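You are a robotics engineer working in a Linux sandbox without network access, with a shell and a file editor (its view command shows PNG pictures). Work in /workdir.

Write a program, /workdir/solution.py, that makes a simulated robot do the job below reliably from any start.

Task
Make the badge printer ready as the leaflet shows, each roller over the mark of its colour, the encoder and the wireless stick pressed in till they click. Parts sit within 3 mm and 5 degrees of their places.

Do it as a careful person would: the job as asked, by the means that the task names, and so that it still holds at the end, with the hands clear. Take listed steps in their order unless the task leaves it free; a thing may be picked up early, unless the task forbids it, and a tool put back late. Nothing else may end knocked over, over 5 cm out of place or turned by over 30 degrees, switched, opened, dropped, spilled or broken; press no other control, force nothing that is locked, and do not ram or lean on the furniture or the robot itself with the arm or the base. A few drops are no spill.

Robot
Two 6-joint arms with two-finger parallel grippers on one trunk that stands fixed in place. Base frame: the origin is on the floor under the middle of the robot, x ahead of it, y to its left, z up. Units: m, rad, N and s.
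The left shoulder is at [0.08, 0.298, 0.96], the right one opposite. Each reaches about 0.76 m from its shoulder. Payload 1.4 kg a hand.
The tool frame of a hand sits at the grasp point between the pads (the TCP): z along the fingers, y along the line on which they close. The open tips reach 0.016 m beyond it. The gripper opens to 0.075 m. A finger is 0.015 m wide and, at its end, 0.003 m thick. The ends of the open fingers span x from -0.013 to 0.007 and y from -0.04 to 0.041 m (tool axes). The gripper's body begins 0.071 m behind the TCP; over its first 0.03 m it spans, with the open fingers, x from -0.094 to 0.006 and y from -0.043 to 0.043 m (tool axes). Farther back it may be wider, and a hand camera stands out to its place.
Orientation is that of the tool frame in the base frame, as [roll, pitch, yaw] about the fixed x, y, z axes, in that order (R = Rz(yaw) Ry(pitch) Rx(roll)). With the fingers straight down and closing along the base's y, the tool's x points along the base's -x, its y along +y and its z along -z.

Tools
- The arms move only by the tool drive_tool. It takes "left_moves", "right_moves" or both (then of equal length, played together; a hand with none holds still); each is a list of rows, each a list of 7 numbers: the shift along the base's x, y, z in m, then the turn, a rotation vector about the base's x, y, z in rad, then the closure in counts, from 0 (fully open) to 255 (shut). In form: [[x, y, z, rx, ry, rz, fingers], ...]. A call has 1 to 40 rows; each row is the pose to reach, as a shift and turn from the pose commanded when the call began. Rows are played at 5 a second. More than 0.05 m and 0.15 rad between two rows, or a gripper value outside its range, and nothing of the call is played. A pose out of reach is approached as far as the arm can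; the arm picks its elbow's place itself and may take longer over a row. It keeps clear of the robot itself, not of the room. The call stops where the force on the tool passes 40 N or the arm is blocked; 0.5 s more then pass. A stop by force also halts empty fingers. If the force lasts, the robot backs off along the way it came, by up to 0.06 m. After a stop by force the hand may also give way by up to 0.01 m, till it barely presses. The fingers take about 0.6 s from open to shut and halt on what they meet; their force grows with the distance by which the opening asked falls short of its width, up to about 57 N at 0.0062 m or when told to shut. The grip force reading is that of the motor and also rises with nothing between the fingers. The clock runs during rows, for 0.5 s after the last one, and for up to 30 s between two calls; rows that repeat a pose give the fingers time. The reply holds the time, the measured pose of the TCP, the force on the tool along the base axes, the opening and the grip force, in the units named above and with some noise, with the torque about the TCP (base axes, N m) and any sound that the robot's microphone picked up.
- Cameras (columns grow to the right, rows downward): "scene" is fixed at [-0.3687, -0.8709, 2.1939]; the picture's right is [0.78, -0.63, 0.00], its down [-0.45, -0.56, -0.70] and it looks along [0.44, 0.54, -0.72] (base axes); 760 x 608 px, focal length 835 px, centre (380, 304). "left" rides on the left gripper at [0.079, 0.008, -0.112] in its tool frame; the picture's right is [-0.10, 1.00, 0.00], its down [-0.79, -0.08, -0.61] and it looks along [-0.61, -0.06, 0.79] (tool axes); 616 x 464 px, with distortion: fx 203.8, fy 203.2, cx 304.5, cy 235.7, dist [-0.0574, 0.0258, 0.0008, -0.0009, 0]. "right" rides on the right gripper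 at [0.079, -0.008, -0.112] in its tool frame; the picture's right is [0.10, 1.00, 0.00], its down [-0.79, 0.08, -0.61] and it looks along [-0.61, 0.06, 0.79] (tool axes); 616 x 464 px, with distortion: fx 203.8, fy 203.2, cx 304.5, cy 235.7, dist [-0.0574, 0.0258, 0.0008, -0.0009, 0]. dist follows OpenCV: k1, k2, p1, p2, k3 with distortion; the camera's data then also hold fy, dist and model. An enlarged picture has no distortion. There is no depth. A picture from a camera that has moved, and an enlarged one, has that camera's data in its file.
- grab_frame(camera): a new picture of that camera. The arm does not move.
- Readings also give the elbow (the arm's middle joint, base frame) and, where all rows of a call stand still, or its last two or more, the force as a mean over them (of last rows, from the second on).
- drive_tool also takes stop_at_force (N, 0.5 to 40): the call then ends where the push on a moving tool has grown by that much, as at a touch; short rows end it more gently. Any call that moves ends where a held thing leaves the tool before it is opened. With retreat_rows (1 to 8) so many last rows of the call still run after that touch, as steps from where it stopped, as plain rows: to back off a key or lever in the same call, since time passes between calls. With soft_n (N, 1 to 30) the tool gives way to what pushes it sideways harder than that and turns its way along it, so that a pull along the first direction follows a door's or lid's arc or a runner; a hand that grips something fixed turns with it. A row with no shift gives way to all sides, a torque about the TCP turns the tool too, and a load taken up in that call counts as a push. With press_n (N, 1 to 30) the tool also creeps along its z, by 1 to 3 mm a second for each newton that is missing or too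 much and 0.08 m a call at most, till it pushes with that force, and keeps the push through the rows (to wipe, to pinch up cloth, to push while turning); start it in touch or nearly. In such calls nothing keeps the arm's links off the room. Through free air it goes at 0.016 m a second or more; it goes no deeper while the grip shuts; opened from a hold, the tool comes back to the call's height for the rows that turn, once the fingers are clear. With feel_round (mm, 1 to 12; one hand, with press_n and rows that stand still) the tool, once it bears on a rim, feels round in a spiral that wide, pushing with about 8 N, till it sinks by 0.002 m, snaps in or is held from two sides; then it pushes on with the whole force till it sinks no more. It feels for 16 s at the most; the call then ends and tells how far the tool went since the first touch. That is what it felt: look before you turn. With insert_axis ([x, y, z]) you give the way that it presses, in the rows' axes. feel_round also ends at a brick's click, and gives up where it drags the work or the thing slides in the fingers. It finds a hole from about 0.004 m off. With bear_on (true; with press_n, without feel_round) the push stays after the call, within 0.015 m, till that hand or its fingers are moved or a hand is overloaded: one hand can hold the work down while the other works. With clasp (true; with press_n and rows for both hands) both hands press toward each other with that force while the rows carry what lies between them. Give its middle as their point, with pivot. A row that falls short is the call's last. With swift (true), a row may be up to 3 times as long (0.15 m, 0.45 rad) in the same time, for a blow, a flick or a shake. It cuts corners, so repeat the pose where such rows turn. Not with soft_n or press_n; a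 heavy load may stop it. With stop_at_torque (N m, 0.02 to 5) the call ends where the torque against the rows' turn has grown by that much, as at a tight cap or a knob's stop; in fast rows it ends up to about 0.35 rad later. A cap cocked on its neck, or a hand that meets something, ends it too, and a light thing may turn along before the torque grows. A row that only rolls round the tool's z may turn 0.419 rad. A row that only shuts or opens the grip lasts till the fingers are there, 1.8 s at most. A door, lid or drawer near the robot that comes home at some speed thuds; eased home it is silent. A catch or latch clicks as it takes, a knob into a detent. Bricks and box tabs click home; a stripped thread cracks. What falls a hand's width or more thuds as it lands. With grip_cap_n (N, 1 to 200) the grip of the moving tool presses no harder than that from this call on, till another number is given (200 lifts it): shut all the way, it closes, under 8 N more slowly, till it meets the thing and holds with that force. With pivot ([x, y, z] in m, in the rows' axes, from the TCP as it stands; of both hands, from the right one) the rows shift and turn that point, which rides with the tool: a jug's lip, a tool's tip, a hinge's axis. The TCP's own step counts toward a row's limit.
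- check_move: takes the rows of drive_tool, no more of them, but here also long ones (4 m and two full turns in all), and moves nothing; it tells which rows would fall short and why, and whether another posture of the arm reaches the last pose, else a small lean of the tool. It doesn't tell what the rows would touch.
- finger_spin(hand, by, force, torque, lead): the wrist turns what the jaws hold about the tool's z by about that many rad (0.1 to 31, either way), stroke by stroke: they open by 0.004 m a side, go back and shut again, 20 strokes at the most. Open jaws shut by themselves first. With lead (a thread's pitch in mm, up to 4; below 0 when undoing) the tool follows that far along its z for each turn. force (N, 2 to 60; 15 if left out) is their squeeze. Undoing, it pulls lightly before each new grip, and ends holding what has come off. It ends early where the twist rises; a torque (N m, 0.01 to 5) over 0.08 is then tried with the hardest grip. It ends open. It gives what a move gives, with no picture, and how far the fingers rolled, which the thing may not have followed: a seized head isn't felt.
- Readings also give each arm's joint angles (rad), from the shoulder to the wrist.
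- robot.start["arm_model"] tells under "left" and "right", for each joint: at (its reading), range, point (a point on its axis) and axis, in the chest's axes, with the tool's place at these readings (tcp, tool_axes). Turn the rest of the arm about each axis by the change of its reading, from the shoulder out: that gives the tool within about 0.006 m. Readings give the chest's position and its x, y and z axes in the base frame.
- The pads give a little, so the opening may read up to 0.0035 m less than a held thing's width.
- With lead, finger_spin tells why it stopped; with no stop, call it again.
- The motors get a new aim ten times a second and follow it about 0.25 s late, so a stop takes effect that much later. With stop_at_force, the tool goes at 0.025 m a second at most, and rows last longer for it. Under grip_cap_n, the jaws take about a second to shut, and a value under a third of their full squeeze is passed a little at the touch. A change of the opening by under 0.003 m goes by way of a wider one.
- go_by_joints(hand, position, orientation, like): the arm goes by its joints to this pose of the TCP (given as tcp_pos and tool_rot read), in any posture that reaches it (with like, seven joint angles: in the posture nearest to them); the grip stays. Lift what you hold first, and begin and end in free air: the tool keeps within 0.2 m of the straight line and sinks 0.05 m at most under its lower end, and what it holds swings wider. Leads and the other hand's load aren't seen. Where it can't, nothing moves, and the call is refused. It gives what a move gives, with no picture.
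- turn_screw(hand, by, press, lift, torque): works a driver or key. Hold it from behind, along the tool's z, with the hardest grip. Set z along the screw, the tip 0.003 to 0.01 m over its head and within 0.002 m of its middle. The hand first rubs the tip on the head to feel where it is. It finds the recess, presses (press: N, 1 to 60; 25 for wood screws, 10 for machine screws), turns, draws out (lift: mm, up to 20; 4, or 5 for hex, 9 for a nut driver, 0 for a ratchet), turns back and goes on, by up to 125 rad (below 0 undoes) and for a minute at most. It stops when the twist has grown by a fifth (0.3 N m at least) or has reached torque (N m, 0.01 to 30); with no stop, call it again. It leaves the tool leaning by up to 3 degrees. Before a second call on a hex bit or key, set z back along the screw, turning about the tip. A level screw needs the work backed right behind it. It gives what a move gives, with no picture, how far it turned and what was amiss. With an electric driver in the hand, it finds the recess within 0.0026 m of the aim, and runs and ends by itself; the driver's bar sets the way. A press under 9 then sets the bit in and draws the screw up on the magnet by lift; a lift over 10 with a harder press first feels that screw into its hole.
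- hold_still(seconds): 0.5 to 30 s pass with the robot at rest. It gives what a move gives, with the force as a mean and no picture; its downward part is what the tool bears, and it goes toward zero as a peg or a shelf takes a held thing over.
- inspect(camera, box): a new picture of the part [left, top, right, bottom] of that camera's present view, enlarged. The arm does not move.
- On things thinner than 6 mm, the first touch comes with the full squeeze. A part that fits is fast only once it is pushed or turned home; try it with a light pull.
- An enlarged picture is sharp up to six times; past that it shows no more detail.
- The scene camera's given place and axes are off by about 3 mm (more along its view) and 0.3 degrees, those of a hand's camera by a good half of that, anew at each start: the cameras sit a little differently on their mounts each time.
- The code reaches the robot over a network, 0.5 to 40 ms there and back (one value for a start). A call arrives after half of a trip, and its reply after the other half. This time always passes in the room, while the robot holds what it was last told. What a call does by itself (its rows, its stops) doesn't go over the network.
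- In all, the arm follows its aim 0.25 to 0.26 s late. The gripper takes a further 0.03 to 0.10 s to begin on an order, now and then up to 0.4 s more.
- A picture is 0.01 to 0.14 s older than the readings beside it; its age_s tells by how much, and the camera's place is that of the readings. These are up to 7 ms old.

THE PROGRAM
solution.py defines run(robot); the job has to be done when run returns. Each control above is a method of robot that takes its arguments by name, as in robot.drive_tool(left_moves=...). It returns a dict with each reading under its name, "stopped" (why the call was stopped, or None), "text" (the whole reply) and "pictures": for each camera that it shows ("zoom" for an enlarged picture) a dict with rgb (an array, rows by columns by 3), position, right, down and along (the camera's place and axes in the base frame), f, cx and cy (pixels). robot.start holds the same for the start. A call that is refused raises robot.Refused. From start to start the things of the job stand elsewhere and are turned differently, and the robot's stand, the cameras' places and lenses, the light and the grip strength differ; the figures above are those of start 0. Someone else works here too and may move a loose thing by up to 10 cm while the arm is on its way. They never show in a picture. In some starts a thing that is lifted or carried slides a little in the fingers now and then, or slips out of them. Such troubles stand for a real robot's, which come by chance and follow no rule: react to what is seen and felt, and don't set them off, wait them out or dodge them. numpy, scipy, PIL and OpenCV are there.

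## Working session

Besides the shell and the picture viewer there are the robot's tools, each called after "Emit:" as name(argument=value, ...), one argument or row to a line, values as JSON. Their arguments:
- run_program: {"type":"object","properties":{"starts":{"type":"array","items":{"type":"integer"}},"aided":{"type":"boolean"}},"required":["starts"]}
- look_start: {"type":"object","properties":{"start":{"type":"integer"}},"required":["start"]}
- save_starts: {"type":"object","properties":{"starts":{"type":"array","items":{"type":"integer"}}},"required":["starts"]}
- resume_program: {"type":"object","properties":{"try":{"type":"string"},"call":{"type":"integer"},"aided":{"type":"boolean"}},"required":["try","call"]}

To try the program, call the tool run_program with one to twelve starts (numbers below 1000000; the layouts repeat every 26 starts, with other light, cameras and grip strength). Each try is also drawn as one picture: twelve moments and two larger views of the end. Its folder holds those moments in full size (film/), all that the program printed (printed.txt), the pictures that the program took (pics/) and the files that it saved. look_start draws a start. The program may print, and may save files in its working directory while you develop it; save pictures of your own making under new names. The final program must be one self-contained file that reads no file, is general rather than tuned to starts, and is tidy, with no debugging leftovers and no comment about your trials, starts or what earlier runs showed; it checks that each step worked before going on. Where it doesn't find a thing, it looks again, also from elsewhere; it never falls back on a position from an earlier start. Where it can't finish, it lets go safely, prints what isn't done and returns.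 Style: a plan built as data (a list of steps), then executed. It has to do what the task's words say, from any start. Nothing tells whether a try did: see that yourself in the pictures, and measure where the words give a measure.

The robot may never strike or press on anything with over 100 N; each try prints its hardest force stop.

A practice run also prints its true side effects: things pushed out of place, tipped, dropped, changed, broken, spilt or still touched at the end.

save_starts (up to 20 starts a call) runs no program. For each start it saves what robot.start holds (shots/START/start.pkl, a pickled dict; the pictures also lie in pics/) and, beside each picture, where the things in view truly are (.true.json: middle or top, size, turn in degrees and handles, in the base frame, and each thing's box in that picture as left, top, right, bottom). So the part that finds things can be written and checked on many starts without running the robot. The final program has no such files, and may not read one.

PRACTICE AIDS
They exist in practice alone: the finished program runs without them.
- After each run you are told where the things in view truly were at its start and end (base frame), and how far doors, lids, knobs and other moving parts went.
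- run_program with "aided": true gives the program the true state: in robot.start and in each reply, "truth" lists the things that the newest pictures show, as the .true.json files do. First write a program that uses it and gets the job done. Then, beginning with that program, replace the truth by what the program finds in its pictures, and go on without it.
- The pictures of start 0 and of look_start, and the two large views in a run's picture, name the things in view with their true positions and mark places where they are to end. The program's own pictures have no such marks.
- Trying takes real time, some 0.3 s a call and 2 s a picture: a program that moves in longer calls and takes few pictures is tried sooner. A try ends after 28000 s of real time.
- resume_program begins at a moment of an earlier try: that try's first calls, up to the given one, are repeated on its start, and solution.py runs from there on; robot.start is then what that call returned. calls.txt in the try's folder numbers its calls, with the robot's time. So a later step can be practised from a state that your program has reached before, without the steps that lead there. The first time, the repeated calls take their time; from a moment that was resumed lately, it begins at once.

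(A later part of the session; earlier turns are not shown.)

```bash
cd /workdir/dev; cat src/d_things.py
```

```text
# ---------------------------------------------------------------- the things of the job
# All measures in mm. The printer's x points away from its front, its y to the catcher's end.
# A part has the printer's axes when it is in place; its origin is the middle of its bottom.

DECK = 62
HOPPER_Y, CATCHER_Y, ROLLER_Y, SOCKET_X = -131, 130, 26, -48


def tray(half_x, half_y, height, wall, floor, paint):
    return ([box(half_x, half_y, (0, floor), paint)]
            + [box(x, half_y, (0, height), paint) for x in both((half_x - wall, half_x))]
            + [box(half_x, y, (0, height), paint) for y in both((half_y - wall, half_y))])


def bearings(half_y, notch_y, foot, floor, top, paint):
    """Two walls, each with two bevelled notches for the rollers' axles."""
    a, b, bevel = notch_y - 3.5, notch_y + 3.5, top - 4.1
    middle = [(-a, foot), (a, foot), (a, bevel), (a - 2.9, top), (2.9 - a, top), (-a, bevel)]
    end = np.array([(b, foot), (half_y, foot), (half_y, top), (b + 2.9, top), (b, bevel)])
    return [solid for x in both((30.5, 37.1)) for solid in
            [Solid(outline, 0, x, paint) for outline in (middle, end, end * (-1, 1))]
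            + [box(x, y, (foot, floor), paint) for y in both((a, b))]]


def printer_solids():
    solids = [box(66, 188, (5.6, 56.7), "beige", fillet=6), box(62, 184, (56.7, DECK), "deck", fillet=1.5)]
    solids += [box(26, y, (DECK, DECK + 0.2), paint) for y, paint in zip(both((20, 32)), ("red", "blue"))]
    solids += rim(0, 0, 43.7, 73.6, 2.7, (DECK, DECK + 6.1), (1.5, 3), "black")
    solids += rim(0, 0, 15.3, 9.3, 2.1, (DECK, DECK + 7), (1.2, 2), "grey")
    solids += rim(0, HOPPER_Y, 30.5, 47, 3.2, (DECK, DECK + 9), (2, 4), "grey")
    solids += rim(0, CATCHER_Y, 30.5, 48.5, 3.1, (DECK, DECK + 7), (2, 4), "teal")
    solids += rim(SOCKET_X, CATCHER_Y, 2.6, 6.4, 3, (DECK, DECK + 9), (1, 1), "steel")
    solids += bearings(46, ROLLER_Y, DECK, DECK + 10, DECK + 23, "grey")
    lips = (DECK, DECK + 38)
    for side, y in zip((1, -1), both((56, 68.7))):
        solids += [box(29.4, y, (DECK, DECK + 27), "grey"), Solid(lip(65.4, 3.3, lips, (2.2, 5), side), 0, span(32.7), "grey")]
        solids += [Solid(lip(29.4, 3.3, lips, (2.2, 5), s), 1, y, "grey") for s in (1, -1)]
    solids += [box((-66.2, -66), (-60, 140), (16.8, 46.3), "black"), box((-66.35, -66), (-24, 29), (22.5, 41), "olive")]
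    return solids + [box((-66.2, -66), (-93.9 - 9 * k, -90.1 - 9 * k), (19.7, 43.7), "black") for k in range(8)]


def roller_solids(radius, paint):
    return [rod(0, (0, 0), radius, 28, paint), rod(0, (0, 0), 3, 38, "steel", 8)]


def cassette_solids():
    ribbon = [((-9.5, 9.5), "cyan")] + [(y, "yellow") for y in both((9.5, 28.5))] + [(y, "pink") for y in both((28.5, 36))]
    return (tray(29, 65, 28, 2.5, 1.5, "black") + [box(25.2, y, (1.5, 2), paint) for y, paint in ribbon]
            + [rod(0, (y, 15), 12, 26.5, "purple") for y in (48, -48)])


def hopper_solids():
    return ([box(30, 46.4, (0, 3), "slate")] + [box(30, y, (0, 52), "slate") for y in both((44.4, 46.4))]
            + [box(x, y, (0, 52), "slate") for x in both((28, 30)) for y in both((15.3, 46.4))])


def holds(axis, width, xs, ys, zs, cost=0.0, banks=(0,)):
    """Places where the pads may meet a part, closing along its x (0) or y (1); the first cost least."""
    return [(np.array([x, y, z]) * MM, axis, width * MM, bank * DEG,
             cost + 0.15 * (xs.index(x) + ys.index(y) + zs.index(z)) + abs(bank) / 6)
            for x in xs for y in ys for z in zs for bank in banks]


class Thing:
    """Something in the room: its shape and, once it has been seen, its pose."""

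    def __init__(self, name, solids):
        self.name, self.shape = name, Shape(solids)
        self.block = Shape([box(*zip(self.shape.low / MM, self.shape.high / MM), "table")])
        self.outline = self.block.edges[:, :3]
        self.pose = self.first_pose = None

    def correct(self, step):
        if self.pose is not None:
            self.pose = self.pose @ nudge(step)


class Part(Thing):
    """A thing to be fitted to another, and its weight (N).

    It meets its guides at some height over its seat, which catch it from some distance,
    and it may be let go at some heights."""

    def __init__(self, name, solids, weight, base, place, guide, catch, grips, drops=(0,), clicks=False):
        super().__init__(name, solids)
        self.weight, self.base, self.place = weight, base, frame(np.array(place) * MM)
        self.guide, self.catch, self.drops = guide * MM, catch * MM, np.array(drops) * MM
        self.holds, self.clicks = grips, clicks

    def seat(self):
        return self.base.pose @ self.place


def make_parts(printer):
    """The parts in the order of the leaflet."""
    banks = (0, 4, -4, 8, -8, 12, -12)
    hopper = Part("hopper", hopper_solids(), 0.8, printer, (0, HOPPER_Y, DECK), 9, 2.2,
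                  holds(0, 60, (0,), (31, -31), (38,), cost=0.3)
                  + holds(1, 2, (0, 15, -15), (45.4, -45.4), (40,), cost=0.5))
    return [
        Part("feed roller", roller_solids(11, "red"), 0.3, printer, (0, ROLLER_Y, DECK + 13), 13, 2.4,
             holds(1, 22, (0, 8, -8), (0,), (0, 2))),
        Part("cleaning roller", roller_solids(8, "blue"), 0.2, printer, (0, -ROLLER_Y, DECK + 13), 13, 2.4,
             holds(1, 16, (0, 8, -8), (0,), (0, 2))),
        Part("encoder", [box(15, 9, (0, 20), "yellow")], 0.1, printer, (0, 0, DECK), 7, 1.3,
             holds(1, 18, (0,), (0,), (17, 19)) + holds(0, 30, (0,), (0,), (17, 19)), drops=(0, 3), clicks=True),
        Part("ribbon cassette", cassette_solids(), 0.8, printer, (0, 0, DECK + 27), 11, 2.2,
             holds(0, 58, (0,), (0, 20, -20, 38, -38), (17,))
             + holds(1, 29, (0, 12, -12), (50.5, -50.5), (17,), cost=1.0), drops=(0, 3)),
        Part("hood", [box(43, 73, (0, 62), "teal"), box(7, 28, (59, 80), "black", fillet=3)], 1.6, printer, (0, 0, DECK), 38, 2.2,
             holds(1, 56, (0,), (0,), (72,)) + holds(0, 14, (0,), (0, 12, -12), (72,))),
        hopper,
        Part("card stack", [box(27, 43, (0, 20), "white")], 1.2, hopper, (0, 0, 3), 49, 1.1,
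             holds(0, 54, (0,), (0, 5, -5, 10, -10, 28, -28), (15.5,), banks=banks), drops=(19, 24, 30, 36, 42)),
        Part("card weight", [box(26, 41, (0, 8), "gold"), box(5, 14, (6, 20), "gold", fillet=1.5)], 2.9, hopper, (0, 0, 23), 29, 1.8,
             holds(1, 28, (0,), (0,), (17.5,)) + holds(0, 10, (0,), (0,), (17.5,)), drops=(0, 6, 12)),
        Part("hopper lid", [box(27.5, 43.9, (0, 6), "teal"), box(30, 46.4, (6, 8.5), "teal"),
                            box(5, 18, (6.5, 23), "black", fillet=2)], 0.5, hopper, (0, 0, 46), 6, 1.1,
             holds(1, 36, (0,), (0,), (18,)) + holds(0, 10, (0,), (0,), (18,))),
        Part("catcher", tray(30, 48, 28, 2.6, 2.5, "beige"), 0.4, printer, (0, CATCHER_Y, DECK), 7, 2.2,
             holds(0, 60, (0,), (0, 18, -18, 34, -34), (19,))
             + holds(1, 2.6, (0, 15, -15), (46.7, -46.7), (19,), cost=0.5)
             + holds(0, 2.6, (28.7, -28.7), (0, 18, -18, 32, -32), (19,), cost=0.5)),
        Part("wireless stick", [box(4.5, 9, (9, 38), "orange", fillet=1), box(2.25, 6, (0, 9), "steel")], 0.1,
             printer, (SOCKET_X, CATCHER_Y, DECK), 9, 1.3,
             holds(1, 18, (0,), (0,), (28, 33)) + holds(0, 9, (0,), (0,), (28, 33)), clicks=True),
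    ]


def make_fixtures():
    return [
        Thing("printer", printer_solids()),
        Thing("leaflet", [Solid([(-96, 0), (-92, 0), (60, 263), (56, 265)], 1, span(210), "white")]),
        Thing("roller rest", [box(42, 46, (0, 4), "wood")] + bearings(44, 24, 4, 14, 24, "wood")),
        Thing("stick stand", [box(16.5, 14.3, (0, 10), "wood")] + rim(0, 0, 2.6, 6.4, 5.1, (10, 18.5), (2, 2), "wood")),
    ]
```

```bash
cd /workdir/dev; cat src/e_motion.py
```

```text
# ---------------------------------------------------------------- what is known, and how well

JITTER = spread(0.15, 0.08)


class Belief:
    """The doubts about the arms' errors and about the things' poses, as one covariance."""

    def __init__(self):
        self.covariance, self.slots = np.zeros((0, 0)), {}

    def renew(self, member, covariance):
        """Gives a member a doubt of its own, unrelated to the others."""
        if member not in self.slots:
            size = len(self.covariance)
            self.slots[member] = np.arange(size, size + len(covariance))
            self.covariance = np.pad(self.covariance, (0, len(covariance)))
        self.fade(member, 0.0, covariance)

    def fade(self, member, keep, covariance):
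        """Keeps a share of a member's last unknowns, and adds new doubt to them."""
        slots = self.slots[member][-len(covariance):]
        self.covariance[slots] *= np.reshape(keep, (-1, 1))
        self.covariance[:, slots] *= keep
        self.covariance[np.ix_(slots, slots)] += covariance

    def effects(self, arm, thing):
        """How the unknowns move a thing, in its own axes, as an arm's camera sees it."""
        rows = np.zeros((6, len(self.covariance)))
        rows[:, self.slots[thing]] = np.eye(6)
        rows[:, self.slots[arm]] = -adjoint(inv(thing.pose)) @ arm.effects()
        return rows

    def doubt(self, arm, thing):
        rows = self.effects(arm, thing)
        return rows @ self.covariance @ rows.T + JITTER

    def learn(self, arm, thing, fit):
        """Takes in a fit that began from the present pose and doubt of a thing."""
        doubt = self.doubt(arm, thing)
        gain = self.covariance @ self.effects(arm, thing).T @ inv(doubt)
        self.covariance -= gain @ (doubt - inv(inv(doubt) + fit.information)) @ gain.T
        self.covariance = (self.covariance + self.covariance.T) / 2
        seen, noise = inv(arm.tool) @ fit.pose, JITTER @ inv(doubt) @ offset(thing.pose, fit.pose)
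        for rest in (0, noise):
            step = gain @ (offset(thing.pose, arm.tool @ seen) - rest)
            for member, slots in self.slots.items():
                member.correct(step[slots])


# ---------------------------------------------------------------- moving an arm

# Each joint sticks until its aim leads by some angle, and its link has some play against its motor.
STICKING = np.array([0.48, 1.55, 0.95, 0.75, 0.85, 0.9]) * DEG
PLAY = np.array([0.21, 0.1, 0.05, 0.05, 0.11, 0.1]) * DEG
SCATTER = np.array([0.1, 0.15, 0.2, 0.12, 0.1, 0.12]) * DEG
LEAST_STEP = 0.07 * DEG
STIFFNESS = np.array([80.0, 80, 80, 11, 11, 11])
FOLDED = np.array([50, 0, 100, 68, 0, 0]) * DEG
LEFT_OVER = spread(0.9, 0.22)
GRIP_FORCE = 30


def directions(steps):
    """The way that each joint goes in each step; a run too short to be made counts as standing still."""
    runs = np.cumsum(np.diff(steps >= 0, axis=0, prepend=True), axis=0)
    totals = np.array([np.bincount(run, step)[run] for run, step in zip(runs.T, steps.T)]).T
    return np.sign(totals) * (np.abs(totals) > LEAST_STEP)


class Trouble(Exception):
    """A step did not come off; what is in the hand is still there."""


class Arm:
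    """An arm with its camera. Joint angles are those of the links, short of their constant errors."""

    def __init__(self, robot, name, belief):
        self.robot, self.name, self.side, self.belief = robot, name, SIDES[name], belief
        self.shoulder = frame(SHOULDER * (1, self.side, 1))
        self.aim = self.reading(robot.start)
        self.motors = postures(self.side, self.aim)
        self.lens, self.grey = robot.start["pictures"][name], None
        self.mount = inv(self.aim) @ camera_pose(self.lens)
        self.sticking, self.sag = STICKING.copy(), np.zeros(6)
        self.gap = self.opening = FULL_GAP
        self.held = self.hold = None
        self.heard = ""
        # Six errors each: the shoulder's pose, the joints' zeros, what is left at the tool, the links' play.
        self.errors = np.zeros(24)
        belief.renew(self, np.diag(np.r_[np.diag(spread(4, 0.5)), np.full(6, 2 * DEG) ** 2, np.diag(LEFT_OVER), PLAY ** 2]))
        self.correct(0)

    def reading(self, reply):
        return frame(reply[self.name + "_tcp_pos"], from_angles(reply[self.name + "_tool_rot"]))

    def correct(self, step):
        self.errors += step
        self.root = self.shoulder @ nudge(self.errors[:6]) @ inv(self.shoulder)
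        self.joints = self.motors + self.errors[18:]
        self.tool = self.frames(self.joints)[-1]
        if self.held:
            self.held.pose = self.tool @ self.hold

    def frames(self, joints):
        frames = [self.root @ pose for pose in links(self.side, joints + self.errors[6:12])]
        return frames[:6] + [frames[6] @ nudge(self.errors[12:18])]

    def joints_for(self, tools):
        return postures(self.side, inv(self.root) @ tools @ inv(nudge(self.errors[12:18]))) - self.errors[6:12]

    def effects(self):
        frames = self.frames(self.joints)
        return np.c_[adjoint(self.shoulder), twists(frames), adjoint(frames[-1]), twists(frames)]

    def take_in(self, reply, passed=(), brisk=False):
        """Follows the readings, after the motors have passed some angles.

        A link trails its motor in a slow move and runs ahead of it at the end of a brisk one.
        The further the arm has gone, the less is known about its small errors."""
        path = np.array([self.motors, *passed, postures(self.side, self.reading(reply))])
        play, keep, doubt = self.errors[18:], np.ones(6), np.zeros(6)
        for step in np.diff(path, axis=0):
            moved, thrown = np.abs(step) > 0.05 * DEG, brisk & (np.abs(step) > 0.6 * DEG)
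            taken_up = moved & ((play - step) * np.sign(step) < -PLAY)
            play = np.where(thrown, np.sign(step) * 0.6 * PLAY, np.where(taken_up, -np.sign(step) * PLAY, play - moved * step))
            keep = keep * ~(thrown | taken_up)
            doubt = np.where(thrown, 0.55, np.where(moved, 0.3, doubt))
        new = 1 - np.exp(-norm(path[-1] - path[0]) / (30 * DEG))
        self.errors[12:] = np.r_[self.errors[12:18] * np.sqrt(1 - new), play]
        self.belief.fade(self, np.r_[np.full(6, np.sqrt(1 - new)), keep],
                         np.diag(np.r_[new * np.diag(LEFT_OVER), (doubt * PLAY) ** 2]))
        self.motors, self.gap = path[-1], max(reply[self.name + "_finger_gap"], 0.0)
        self.force = np.array(reply.get(self.name + "_mean force", reply[self.name + "_wrist_force"]))
        self.heard += reply["text"]
        self.correct(0)

    # -- seeing

    def body(self):
        return [(fingers(round(self.gap / MM)), self.tool), (HAND_BODY, self.tool)]

    def picture(self, box):
        picture = self.robot.inspect(camera=self.name, box=[int(v) for v in box])["pictures"]["zoom"]
        return View(picture, self.tool @ self.mount, self.grey)

    def picture_of(self, points, margin=12):
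        """An enlarged picture that holds some points."""
        local = carry(inv(self.tool @ self.mount), points)
        slopes = local[:, :2] / np.maximum(local[:, 2:], 0.03)
        pixels = slopes * self.lens["f"] + (self.lens["cx"], self.lens["cy"])
        size = np.array(self.lens["rgb"].shape[1::-1])
        low, high = np.clip([pixels.min(0) - margin, pixels.max(0) + margin], 0.1 * size, 0.9 * size)
        half = max(np.max((high - low) / size), 0.18) * size / 2
        middle = np.clip((low + high) / 2, half, size - half)
        return self.picture([*(middle - half), *(middle + half)])

    def find_fingers(self):
        """Finds out how the camera sits on the hand."""
        shape = fingers(round(self.gap / MM))
        view = self.picture_of(carry(self.tool, shape.corners[shape.corners[:, 2] > -0.02]), 25)
        fit = align([view], shape, self.tool, 2 * spread(1.7, 0.05), [(HAND_BODY, self.tool)])
        if fit.quality > 0.25:
            self.mount = inv(fit.pose) @ self.tool @ self.mount

    # -- keeping clear

    def room(self, joints, gap, obstacles, load=None, least=0.0):
        """For some postures, the share of their wanted room that the hand, its load and the forearm have."""
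        frames, balls = self.frames(joints), hand_balls(round(gap / MM))
        if load is not None:
            balls = np.r_[balls, np.c_[load, np.zeros((len(load), 2))]]
        forearm = np.array([(0, 0, FOREARM * share, 0.036, 0.015) for share in (0.4, 0.6, 0.8, 1)])
        points = np.concatenate([carry_each(frames[6], balls[:, :3]), carry_each(frames[2], forearm[:, :3])], -2)
        balls = np.r_[balls, forearm]
        return room(points, balls[:, 3], np.maximum(balls[:, 4], least), obstacles)

    def line(self, start, end):
        """Postures along a straight line of the tool."""
        way = np.r_[end[:3, 3] - start[:3, 3], unturn(end[:3, :3] @ start[:3, :3].T)]
        shares = np.linspace(0, 1, int(norm(way[:3]) / 0.005) + 2)
        tools = np.array([frame(start[:3, 3] + s * way[:3], turn(s * way[3:]) @ start[:3, :3]) for s in shares])
        return np.clip(self.joints_for(tools), JOINT_LOW + 2.5 * DEG, JOINT_HIGH - 2.5 * DEG)

    def travel(self, goal, obstacles):
        """Goes up, across and down to a pose of the tool, no higher than it takes to keep clear."""
        load = carry(self.hold, self.held.outline) if self.held else None
        gap = max(self.gap, self.opening)
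        points = np.r_[hand_balls(round(gap / MM))[:, :3], np.zeros((0, 3)) if load is None else load]
        routes = []
        for level, fold in [(z, 0) for z in np.arange(0.77, 0.94, 0.02)] + [(z, f) for f in (0.3, 0.6, 1) for z in (0.86, 0.92)]:
            up, down = (self.line(pose, shifted(pose, UP * max(level - carry(pose, points)[:, 2].min(), 0)))
                        for pose in (self.tool, goal))
            stops = np.array([up[-1], up[-1], down[-1], down[-1]])
            stops[1:3, 1:5] += fold * (FOLDED[1:5] - stops[1:3, 1:5])
            across = np.concatenate([np.linspace(a, b, int(norm(b - a) / 0.04) + 2) for a, b in zip(stops, stops[1:])])
            routes.append((self.room(across, gap, obstacles, load, 0.025).min(), np.r_[up, across, down[::-1]]))
            if routes[-1][0] >= 1:
                break
        share, route = max(routes, key=lambda option: option[0])
        if share < 0.1:
            raise Trouble("there is no free way")
        self.follow(route, 0.028)

    def fold(self, obstacles):
        folded = FOLDED * (self.side, 1, 1, 1, 1, 1)
        if norm(self.joints - folded) > 0.1:
            self.travel(self.frames(folded)[-1], obstacles)

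    # -- driving

    def go_to(self, pose):
        """Goes through free air to a pose as the readings give it."""
        self.robot.go_by_joints(hand=self.name, position=pose[:3, 3].tolist(), orientation=to_angles(pose))
        self.aim = pose
        self.take_in(self.robot.hold_still(seconds=0.8), brisk=True)

    def drive(self, aims, passed=(), brisk=False, **options):
        """Plays aims for the motors, in as many rows and calls as that takes."""
        poses = [self.aim]
        for pose in links(self.side, np.array(aims))[-1]:
            start, way = poses[-1], offset(poses[-1], pose)
            count = int(max(norm(way[:3]) / 0.045, norm(way[3:]) / 0.12)) + 1
            poses += [start @ nudge(way * k / count) for k in range(1, count)] + [pose]
        closure = int(round(255 * (1 - self.opening / FULL_GAP)))
        poses = poses[1:]
        while poses:
            rows = np.array([[*(pose[:3, 3] - self.aim[:3, 3]), *unturn(pose[:3, :3] @ self.aim[:3, :3].T)] for pose in poses[:40]])
            rows = rows[np.maximum.accumulate(norm(rows[:, 3:], axis=1)) < 2.0]
            reply = self.robot.drive_tool(**{self.name + "_moves": [row + [closure] for row in rows.tolist()]}, **options)
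            if reply["stopped"]:
                self.aim = self.reading(reply)
                self.take_in(reply, brisk=True)
                raise Trouble("the arm was stopped: " + reply["stopped"])
            self.aim, poses = poses[len(rows) - 1], poses[len(rows):]
        self.take_in(reply, passed, brisk)

    def bearing(self, joints, force):
        """The lead of the aim with which the hand's load, or else its pads, can push with some force."""
        frames = self.frames(joints)
        point = carry(frames[-1] @ self.hold, self.held.shape.middle) if self.held else carry(frames[-1], PAD)
        return twists(frames).T @ np.r_[force, np.cross(point, force)] / STIFFNESS

    def follow(self, route, pace, push=None, free=True, urge=0.0):
        """Goes along postures at some metres a row, leading each joint by its friction, and relaxes there."""
        places = links(self.side, route)[-1][:, :3, 3]
        lengths = np.maximum(norm(np.diff(places, axis=0), axis=1), 0.25 * norm(np.diff(route, axis=0), axis=1))
        marks = np.r_[0, np.cumsum(lengths + 1e-9)]
        count = int(marks[-1] / pace + 2 + 2 * (marks[-1] > 2 * pace))
        speeds = np.minimum(np.minimum(np.arange(1, count + 1) / 2, np.arange(count, 0, -1) ** 1.5 / 6), 1)
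        path = np.array([np.interp(np.cumsum(speeds) / speeds.sum() * marks[-1], marks, joint) for joint in route.T]).T
        ways = directions(np.diff(path, axis=0, prepend=[self.joints]))
        motors, aims = [self.motors], []
        for joints, way in zip(path, ways):
            motors.append(np.where(way, joints + way * PLAY, motors[-1]))
            reach = norm((links(self.side, joints)[-1] - self.shoulder)[:2, 3])
            rest = motors[-1] + self.sag - (0, 0.6 * DEG * reach, 0, 0, 0, 0)
            if self.held:
                rest = rest + self.bearing(joints, UP * self.held.weight)
            aims.append(rest + way * (self.sticking * (1, 0.3 + 1.72 * reach, 1, 1, 1, 1) + urge))
        aims += aims[-1:] * 2
        if push is not None:
            aims += [aims[-1] + share * self.bearing(path[-1], push) for share in (0.3, 0.6, 0.85, 1, 1, 1, 0.5)]
        turns = [angles for angles, before, after in zip(motors[1:], ways, ways[1:]) if np.any(before != after)]
        self.drive(aims + [rest], turns, pace > 0.015)
        short = np.clip((motors[-1] - self.motors) * ways[-1], -0.6 * DEG, 0.6 * DEG)
        if free:
            needed = short + urge * np.abs(ways[-1])
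            self.sag = np.clip(self.sag + 0.2 * needed * ways[-1], -0.6 * DEG, 0.6 * DEG)
            self.sticking = np.clip(self.sticking + 0.12 * needed * (pace < 0.015), 0.6 * STICKING, 1.5 * STICKING)
        return short

    def glide(self, goal, pace=0.008, **more):
        self.follow(self.line(self.tool, goal), pace, **more)

    def settle(self, goal, focus, limits, tries=4):
        """Brings a frame on the tool to within some limits of a pose, moving as few joints as will do."""
        urge = np.zeros(6)
        for _ in range(tries):
            miss = offset(self.tool @ focus, goal) / limits
            effects = adjoint(inv(self.tool @ focus)) @ twists(self.frames(self.joints)) / limits[:, None]
            options = []
            for chosen in product((0, 1), repeat=6):
                used = effects * chosen
                step = np.linalg.solve(used.T @ used + np.eye(6) / (4 * DEG) ** 2, used.T @ miss)
                if np.all(np.abs(step[np.flatnonzero(chosen)]) > LEAST_STEP):
                    options.append((np.sum((miss - used @ step) ** 2) + np.sum((used * SCATTER) ** 2), step))
            step = min(options, key=lambda option: option[0])[1]
            if norm(miss) < 1 or not step.any():
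                break
            urge += 0.5 * self.follow(np.array([self.joints, self.joints + step]), 0.005, urge=urge)

    def set_fingers(self, opening):
        self.opening = opening
        self.drive([postures(self.side, self.aim)] * (3 if opening else 7), grip_cap_n=GRIP_FORCE)
```

```bash
cd /workdir/dev; cat src/f_plan.py src/h_job.py
```

```text
# ---------------------------------------------------------------- choosing grasps

HALF_TURN = spin(2, np.pi)
LIFT = 0.035
DETOUR = 2.5
PICK_SPARES, PLACE_SPARES = (0.018, 0.012, 0.008), (0.009, 0.005, 0.003)


def awkwardness(arm, tools, lift):
    """The cost of the arm's postures at some poses of the tool, and of lifting it from there."""
    cost = np.maximum(strain(arm.joints_for(tools)), strain(arm.joints_for(frame(UP * lift) @ tools)))
    steep, camera_low = -tools[..., 2, 2], -tools[..., 2, 0]
    return np.where(steep > 0.25, cost + 1.5 * (1 - steep) + 2 * np.clip(camera_low - 0.5, 0, None), np.inf)


class Grasps:
    """Ways to hold a part: the tool's pose in the part's axes, the width held and a cost."""

    def __init__(self, tools, widths, costs):
        self.tools, self.widths, self.costs = np.array(tools), np.array(widths), np.array(costs)

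    @classmethod
    def of(cls, part):
        tilts = spin(1, np.arange(-75, 76, 5) * DEG) @ np.diag([-1.0, 1, -1, 1]) @ frame(-PAD)
        return cls(*zip(*[(tool, width, cost) for point, axis, width, bank, cost in part.holds for yaw in (0, np.pi)
                          for tool in frame(point) @ spin(2, yaw + (1 - axis) * np.pi / 2) @ spin(0, bank) @ tilts]))


class Station:
    """A pose at which an arm takes or leaves a part, and what each grasp costs there."""

    def __init__(self, arm, part, grasps, pose, obstacles, spares, lift=LIFT, cost=0.0):
        self.arm, self.grasps, self.pose, self.spares = arm, grasps, pose, spares
        self.obstacles = obstacles + [(part.shape, pose)] * (spares is PICK_SPARES)
        self.costs = cost + awkwardness(arm, pose @ grasps.tools, lift)
        self.gaps = np.zeros(len(self.costs))

    def examine(self, chosen):
        """Adds the cost of crowding to some grasps, and settles how wide their fingers open."""
        chosen = chosen[self.gaps[chosen] == 0]
        for width in set(self.grasps.widths[chosen]):
            some = chosen[self.grasps.widths[chosen] == width]
            gaps = np.minimum(width + np.array(self.spares), FULL_GAP)
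            joints = self.arm.joints_for(self.pose @ self.grasps.tools[some])
            shares = np.array([self.arm.room(joints, gap, self.obstacles) for gap in gaps])
            tried = np.where(shares > 0.25, 4 * (1 - shares) ** 2, np.inf) + 0.15 * np.arange(len(gaps))[:, None]
            self.costs[some] += tried.min(0)
            self.gaps[some] = gaps[tried.argmin(0)]


class Move:
    """One carrying of a part between two stations, with the grasp that suits both best."""

    def __init__(self, source, target, bound=np.inf):
        self.source, self.target, self.arm = source, target, source.arm
        while True:
            costs = source.grasps.costs + source.costs + target.costs
            order = np.argsort(costs)[:20]
            self.index, self.cost = order[0], costs[order[0]]
            if self.cost >= bound:
                self.cost = np.inf
                break
            if source.gaps[self.index] and target.gaps[self.index]:
                break
            order = order[costs[order] < bound]
            source.examine(order)
            target.examine(order[np.isfinite(source.costs[order])])
        self.grasp, self.width = source.grasps.tools[self.index], source.grasps.widths[self.index]
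        self.pick_gap, self.place_gap = source.gaps[self.index], target.gaps[self.index]


def best_move(sources, targets, bound=np.inf):
    best = None
    for source in sources:
        for target in targets:
            if target.arm is source.arm:
                move = Move(source, target, bound)
                if move.cost < bound:
                    best, bound = move, move.cost
    return best


def seat_stations(arms, part, grasps, obstacles):
    """The part at its seat, either way round, or a little above to be let fall into it."""
    return [Station(arm, part, grasps, shifted(part.seat() @ flip, UP * drop), obstacles, PLACE_SPARES,
                    part.guide + 0.012 - drop, 0.3 * rank)
            for rank, drop in enumerate(part.drops) for arm in arms for flip in (np.eye(4), HALF_TURN)]


def free_spots(part, things):
    """Poses on the table, among the things known to stand on it, where a part can be set down."""
    ground = np.concatenate([carry(thing.first_pose, thing.block.corners)[:, :2] for thing in things])
    hull = cv2.convexHull(ground.astype(np.float32))
    low, high = part.shape.low, part.shape.high
    places = [(x, y) for x in np.arange(ground[:, 0].min(), ground[:, 0].max(), 0.025)
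              for y in np.arange(ground[:, 1].min(), ground[:, 1].max(), 0.025)
              if cv2.pointPolygonTest(hull, (x, y), True) > 0.6 * norm(high[:2])]
    poses = np.array([flat(x, y, TABLE - low[2], yaw) for x, y in places for yaw in np.arange(8) * np.pi / 8])
    outline = np.array([(x, y, low[2] + 0.002) for x in np.linspace(low[0], high[0], 5) for y in np.linspace(low[1], high[1], 9)])
    blocks = [(thing.block, shifted(thing.pose, UP)) for thing in things if thing is not part]
    return poses[room(carry_each(poses, outline) + UP, 0.0, 0.018, blocks) >= 1]


def plan_move(part, arms, things):
    """The best move toward the seat: straight there, or to a spot on the table for a new grasp."""
    grasps = Grasps.of(part)
    obstacles = [(thing.shape, thing.pose) for thing in things if thing is not part]
    sources = [Station(arm, part, grasps, part.pose, obstacles, PICK_SPARES) for arm in arms]
    seats = seat_stations(arms, part, grasps, obstacles)
    best = best_move(sources, seats)
    bound = best.cost if best else np.inf
    if bound < DETOUR + 0.5:
        return best
    return detour(part, grasps, sources, seats, obstacles, free_spots(part, things), bound) or best


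def detour(part, grasps, sources, seats, obstacles, spots, bound):
    """The best move to one of some spots from which the part can go on to its seat."""
    def hope(stations):
        least = np.full(len(spots), np.inf)
        for arm in {station.arm for station in stations}:
            own = [station for station in stations if station.arm is arm]
            for station in own:
                station.examine(np.flatnonzero(np.isfinite(station.costs)))
            costs = grasps.costs + np.min([station.costs for station in own], 0)
            for k in np.argsort(costs)[:60]:
                if np.isfinite(costs[k]):
                    least = np.minimum(least, costs[k] + awkwardness(arm, spots @ grasps.tools[k], LIFT))
        return least

    extra = DETOUR + 0.5 * norm(spots[:, :3, 3] - part.pose[:3, 3], axis=1)
    hopes, best = extra + hope(sources) + hope(seats), None
    for n in np.argsort(hopes)[:40]:
        if hopes[n] >= bound:
            break
        there = best_move(sources, [Station(source.arm, part, grasps, spots[n], obstacles, PLACE_SPARES)
                                    for source in sources], bound - extra[n])
        onward = there and best_move([Station(arm, part, grasps, spots[n], obstacles, PICK_SPARES)
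                                      for arm in {seat.arm for seat in seats}], seats, bound - extra[n] - there.cost)
        if onward:
            best, bound = there, extra[n] + there.cost + onward.cost
    return best


# ---------------------------------------------------------------- doing the job

def limits(across, along, height, tilt, yaw):
    return np.array([across * MM, along * MM, height * MM, tilt * DEG, tilt * DEG, yaw * DEG])


def level_doubt(mm, degrees):
    """The doubt about something that stands on the table."""
    return np.diag(limits(mm, mm, 0.3, 0.1, degrees) ** 2)


def grip_doubt(along, across, pitch, other):
    """The doubt about a part between the pads, in the tool's axes."""
    return np.diag(np.r_[np.array([along, across, along]) * MM, np.array([other, pitch, other]) * DEG] ** 2)


JUST_GRIPPED, FIRM, SLID = grip_doubt(1.5, 0.8, 2, 1.2), grip_doubt(0.3, 0.2, 0.5, 0.3), grip_doubt(4, 0.8, 7, 1.2)


class Job:
    def __init__(self, robot):
        self.robot, self.belief = robot, Belief()
        self.arms = [Arm(robot, name, self.belief) for name in SIDES]
        self.fixtures = make_fixtures()
        self.printer = self.fixtures[0]
        self.parts, self.fitted = make_parts(self.printer), []

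    def things(self):
        return [thing for thing in self.fixtures + self.parts if thing.pose is not None]

    def scene(self, but=None):
        return [(thing.shape, thing.pose) for thing in self.things() if thing is not but]

    def blocks(self, but=None):
        return [(thing.shape if thing.name == "leaflet" else thing.block, thing.pose) for thing in self.things() if thing is not but]

    def put(self, thing, pose, doubt):
        thing.pose = pose
        if thing.first_pose is None:
            thing.first_pose = pose
        self.belief.renew(thing, doubt)

    # -- looking

    def observe(self, arm, view, thing):
        """Takes in what a picture from an arm's present pose tells about a thing."""
        view.pose = arm.tool @ arm.mount
        fit = align([view], thing.shape, thing.pose, self.belief.doubt(arm, thing), self.scene(thing) + arm.body())
        seen = fit.quality > 0.3 and fit.count > 6
        if seen:
            self.belief.learn(arm, thing, fit)
        return seen

    def observe_held(self, arm, view):
        """Measures how a part lies in the fingers; it counts as slid only if that fits clearly better."""
        part, view.pose = arm.held, arm.tool @ arm.mount
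        to_part = adjoint(inv(arm.hold) @ frame(PAD))
        firm, slid = (align([view], part.shape, part.pose, to_part @ doubt @ to_part.T, self.scene(part) + arm.body())
                      for doubt in (arm.hold_doubt, SLID))
        fit = slid if slid.quality > firm.quality + 0.08 else firm
        if fit.quality > 0.27:
            arm.hold, arm.hold_doubt = inv(arm.tool) @ fit.pose, FIRM
            arm.correct(0)
        return fit.quality > 0.27

    def look_at(self, arm, part):
        sizes = np.sqrt(np.diag(self.belief.doubt(arm, part))[:3].max())
        view = arm.picture_of(carry(part.pose, part.block.corners), 14 + 3000 * sizes)
        return self.observe(arm, view, part)

    def look_at_seat(self, arm, part):
        around = part.block.corners + np.sign(part.block.corners - part.block.middle) * (0.03, 0.03, 0)
        view = arm.picture_of(np.r_[carry(part.seat(), around), carry(part.pose, part.block.corners)], 6)
        if arm.held:
            self.observe_held(arm, view)
        for thing in [self.printer] + [other for other in self.fitted if other.shape.high[2] > 0.04]:
            self.observe(arm, view, thing)
        return view

    # -- handling

    def pick(self, part, move):
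        arm = move.arm
        for other in self.arms:
            if other is not arm:
                other.fold(self.blocks())
        tips = carry(part.pose @ move.grasp, fingers(0).corners)[:, 2].min()
        clear = carry(part.pose, part.shape.corners)[:, 2].max() - tips + 0.008
        arm.opening = move.pick_gap
        arm.travel(shifted(part.pose @ move.grasp, UP * (clear + 0.035)), self.blocks())
        pads, fine = frame(PAD), limits(2, 1.2, 1.5, 2, 2)
        if not self.look_at(arm, part):
            raise Trouble("it is not where it was")
        arm.glide(shifted(part.pose @ move.grasp, UP * clear))
        if not self.look_at(arm, part):
            raise Trouble("it is not where it was")
        arm.settle(shifted(part.pose @ move.grasp, UP * clear) @ pads, pads, fine * 2)
        arm.glide(part.pose @ move.grasp)
        arm.settle(part.pose @ move.grasp @ pads, pads, fine)
        arm.set_fingers(0)
        if abs(arm.gap + 0.001 - move.width) > 0.004:
            raise Trouble("the fingers missed it")
        arm.held, arm.hold, arm.hold_doubt = part, inv(move.grasp), JUST_GRIPPED
        arm.glide(shifted(arm.tool, UP * LIFT))

    def line_up(self, arm, part, goal):
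        """Brings a part to a pose near its seat, by sight."""
        fine = np.r_[0.45 * part.catch, 0.45 * part.catch, 3 * MM, 2 * DEG, 2 * DEG,
                     np.clip(0.45 * part.catch / norm(part.shape.high[:2]), 0.4 * DEG, 2 * DEG)]
        for _ in range(4):
            self.look_at_seat(arm, part)
            if norm(offset(part.pose, goal()) / fine) < 1.25:
                break
            arm.settle(goal(), arm.hold, fine)

    def lower(self, arm, part, goal, beyond):
        """Lowers a part in short steps until it is down or goes no further; tells the height that is left."""
        while True:
            way = goal[:3, 3] - part.pose[:3, 3]
            step = min(beyond - way[2], 0.009)
            arm.glide(shifted(arm.tool, np.r_[way[:2], -step]), 0.004, free=False)
            height = part.pose[2, 3] - goal[2, 3]
            if height < 0.0015 or -way[2] - height < 0.0012:
                return height

    def press(self, arm, part):
        arm.heard = ""
        for force in (9, 15, 22, 30):
            arm.glide(shifted(arm.tool, -UP * 0.002), free=False, push=-UP * force)
            if "snap" in arm.heard or "click" in arm.heard:
                return True
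        return False

    def insert(self, arm, part, move):
        flip = HALF_TURN if (inv(part.seat()) @ move.target.pose)[0, 0] < 0 else np.eye(4)
        drop = round(move.target.pose[2, 3] - part.seat()[2, 3], 3)

        def goal(height=part.guide + 0.006):
            return shifted(part.seat() @ flip, UP * height)

        arm.travel(goal(part.guide + 0.025) @ inv(arm.hold), self.blocks(part))
        self.look_at_seat(arm, part)
        for _ in range(4):
            arm.glide(goal() @ inv(arm.hold))
            self.line_up(arm, part, goal)
            self.lower(arm, part, goal(drop), 0.002 * (drop < 0.002))
            self.look_at_seat(arm, part)
            height = part.pose[2, 3] - part.seat()[2, 3]
            if part.clicks and height < part.guide - 0.001:
                return self.press(arm, part)
            if height < min(drop + 0.003, part.guide - 0.002):
                return True
            arm.glide(shifted(arm.tool, UP * (part.guide + 0.004 - height)))
        return False

    def place(self, part, move, seated):
        arm = move.arm
        if seated:
            self.insert(arm, part, move)
            pose = part.seat() @ (HALF_TURN if (inv(part.seat()) @ part.pose)[0, 0] < 0 else np.eye(4))
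        else:
            pose = move.target.pose
            arm.travel(shifted(pose, UP * 0.025) @ inv(arm.hold), self.blocks(part))
            self.observe_held(arm, arm.picture_of(carry(part.pose, part.block.corners)))
            arm.glide(shifted(pose, UP * 0.008) @ inv(arm.hold))
            self.lower(arm, part, pose, 0.003)
        arm.set_fingers(move.place_gap)
        arm.held = None
        self.put(part, pose, spread(1.5, 2) if seated else level_doubt(3, 3))
        arm.glide(shifted(arm.tool, UP * 0.04))
        if seated:
            self.observe(arm, self.look_at_seat(arm, part), part)
            self.fitted.append(part)
        else:
            self.look_at(arm, part)

    def fit(self, part):
        for _ in range(3):
            move = plan_move(part, self.arms, self.things())
            if move is None:
                return False
            seated = norm(move.target.pose[:2, 3] - part.seat()[:2, 3]) < 0.002
            self.pick(part, move)
            self.place(part, move, seated)
            if seated:
                return True
```

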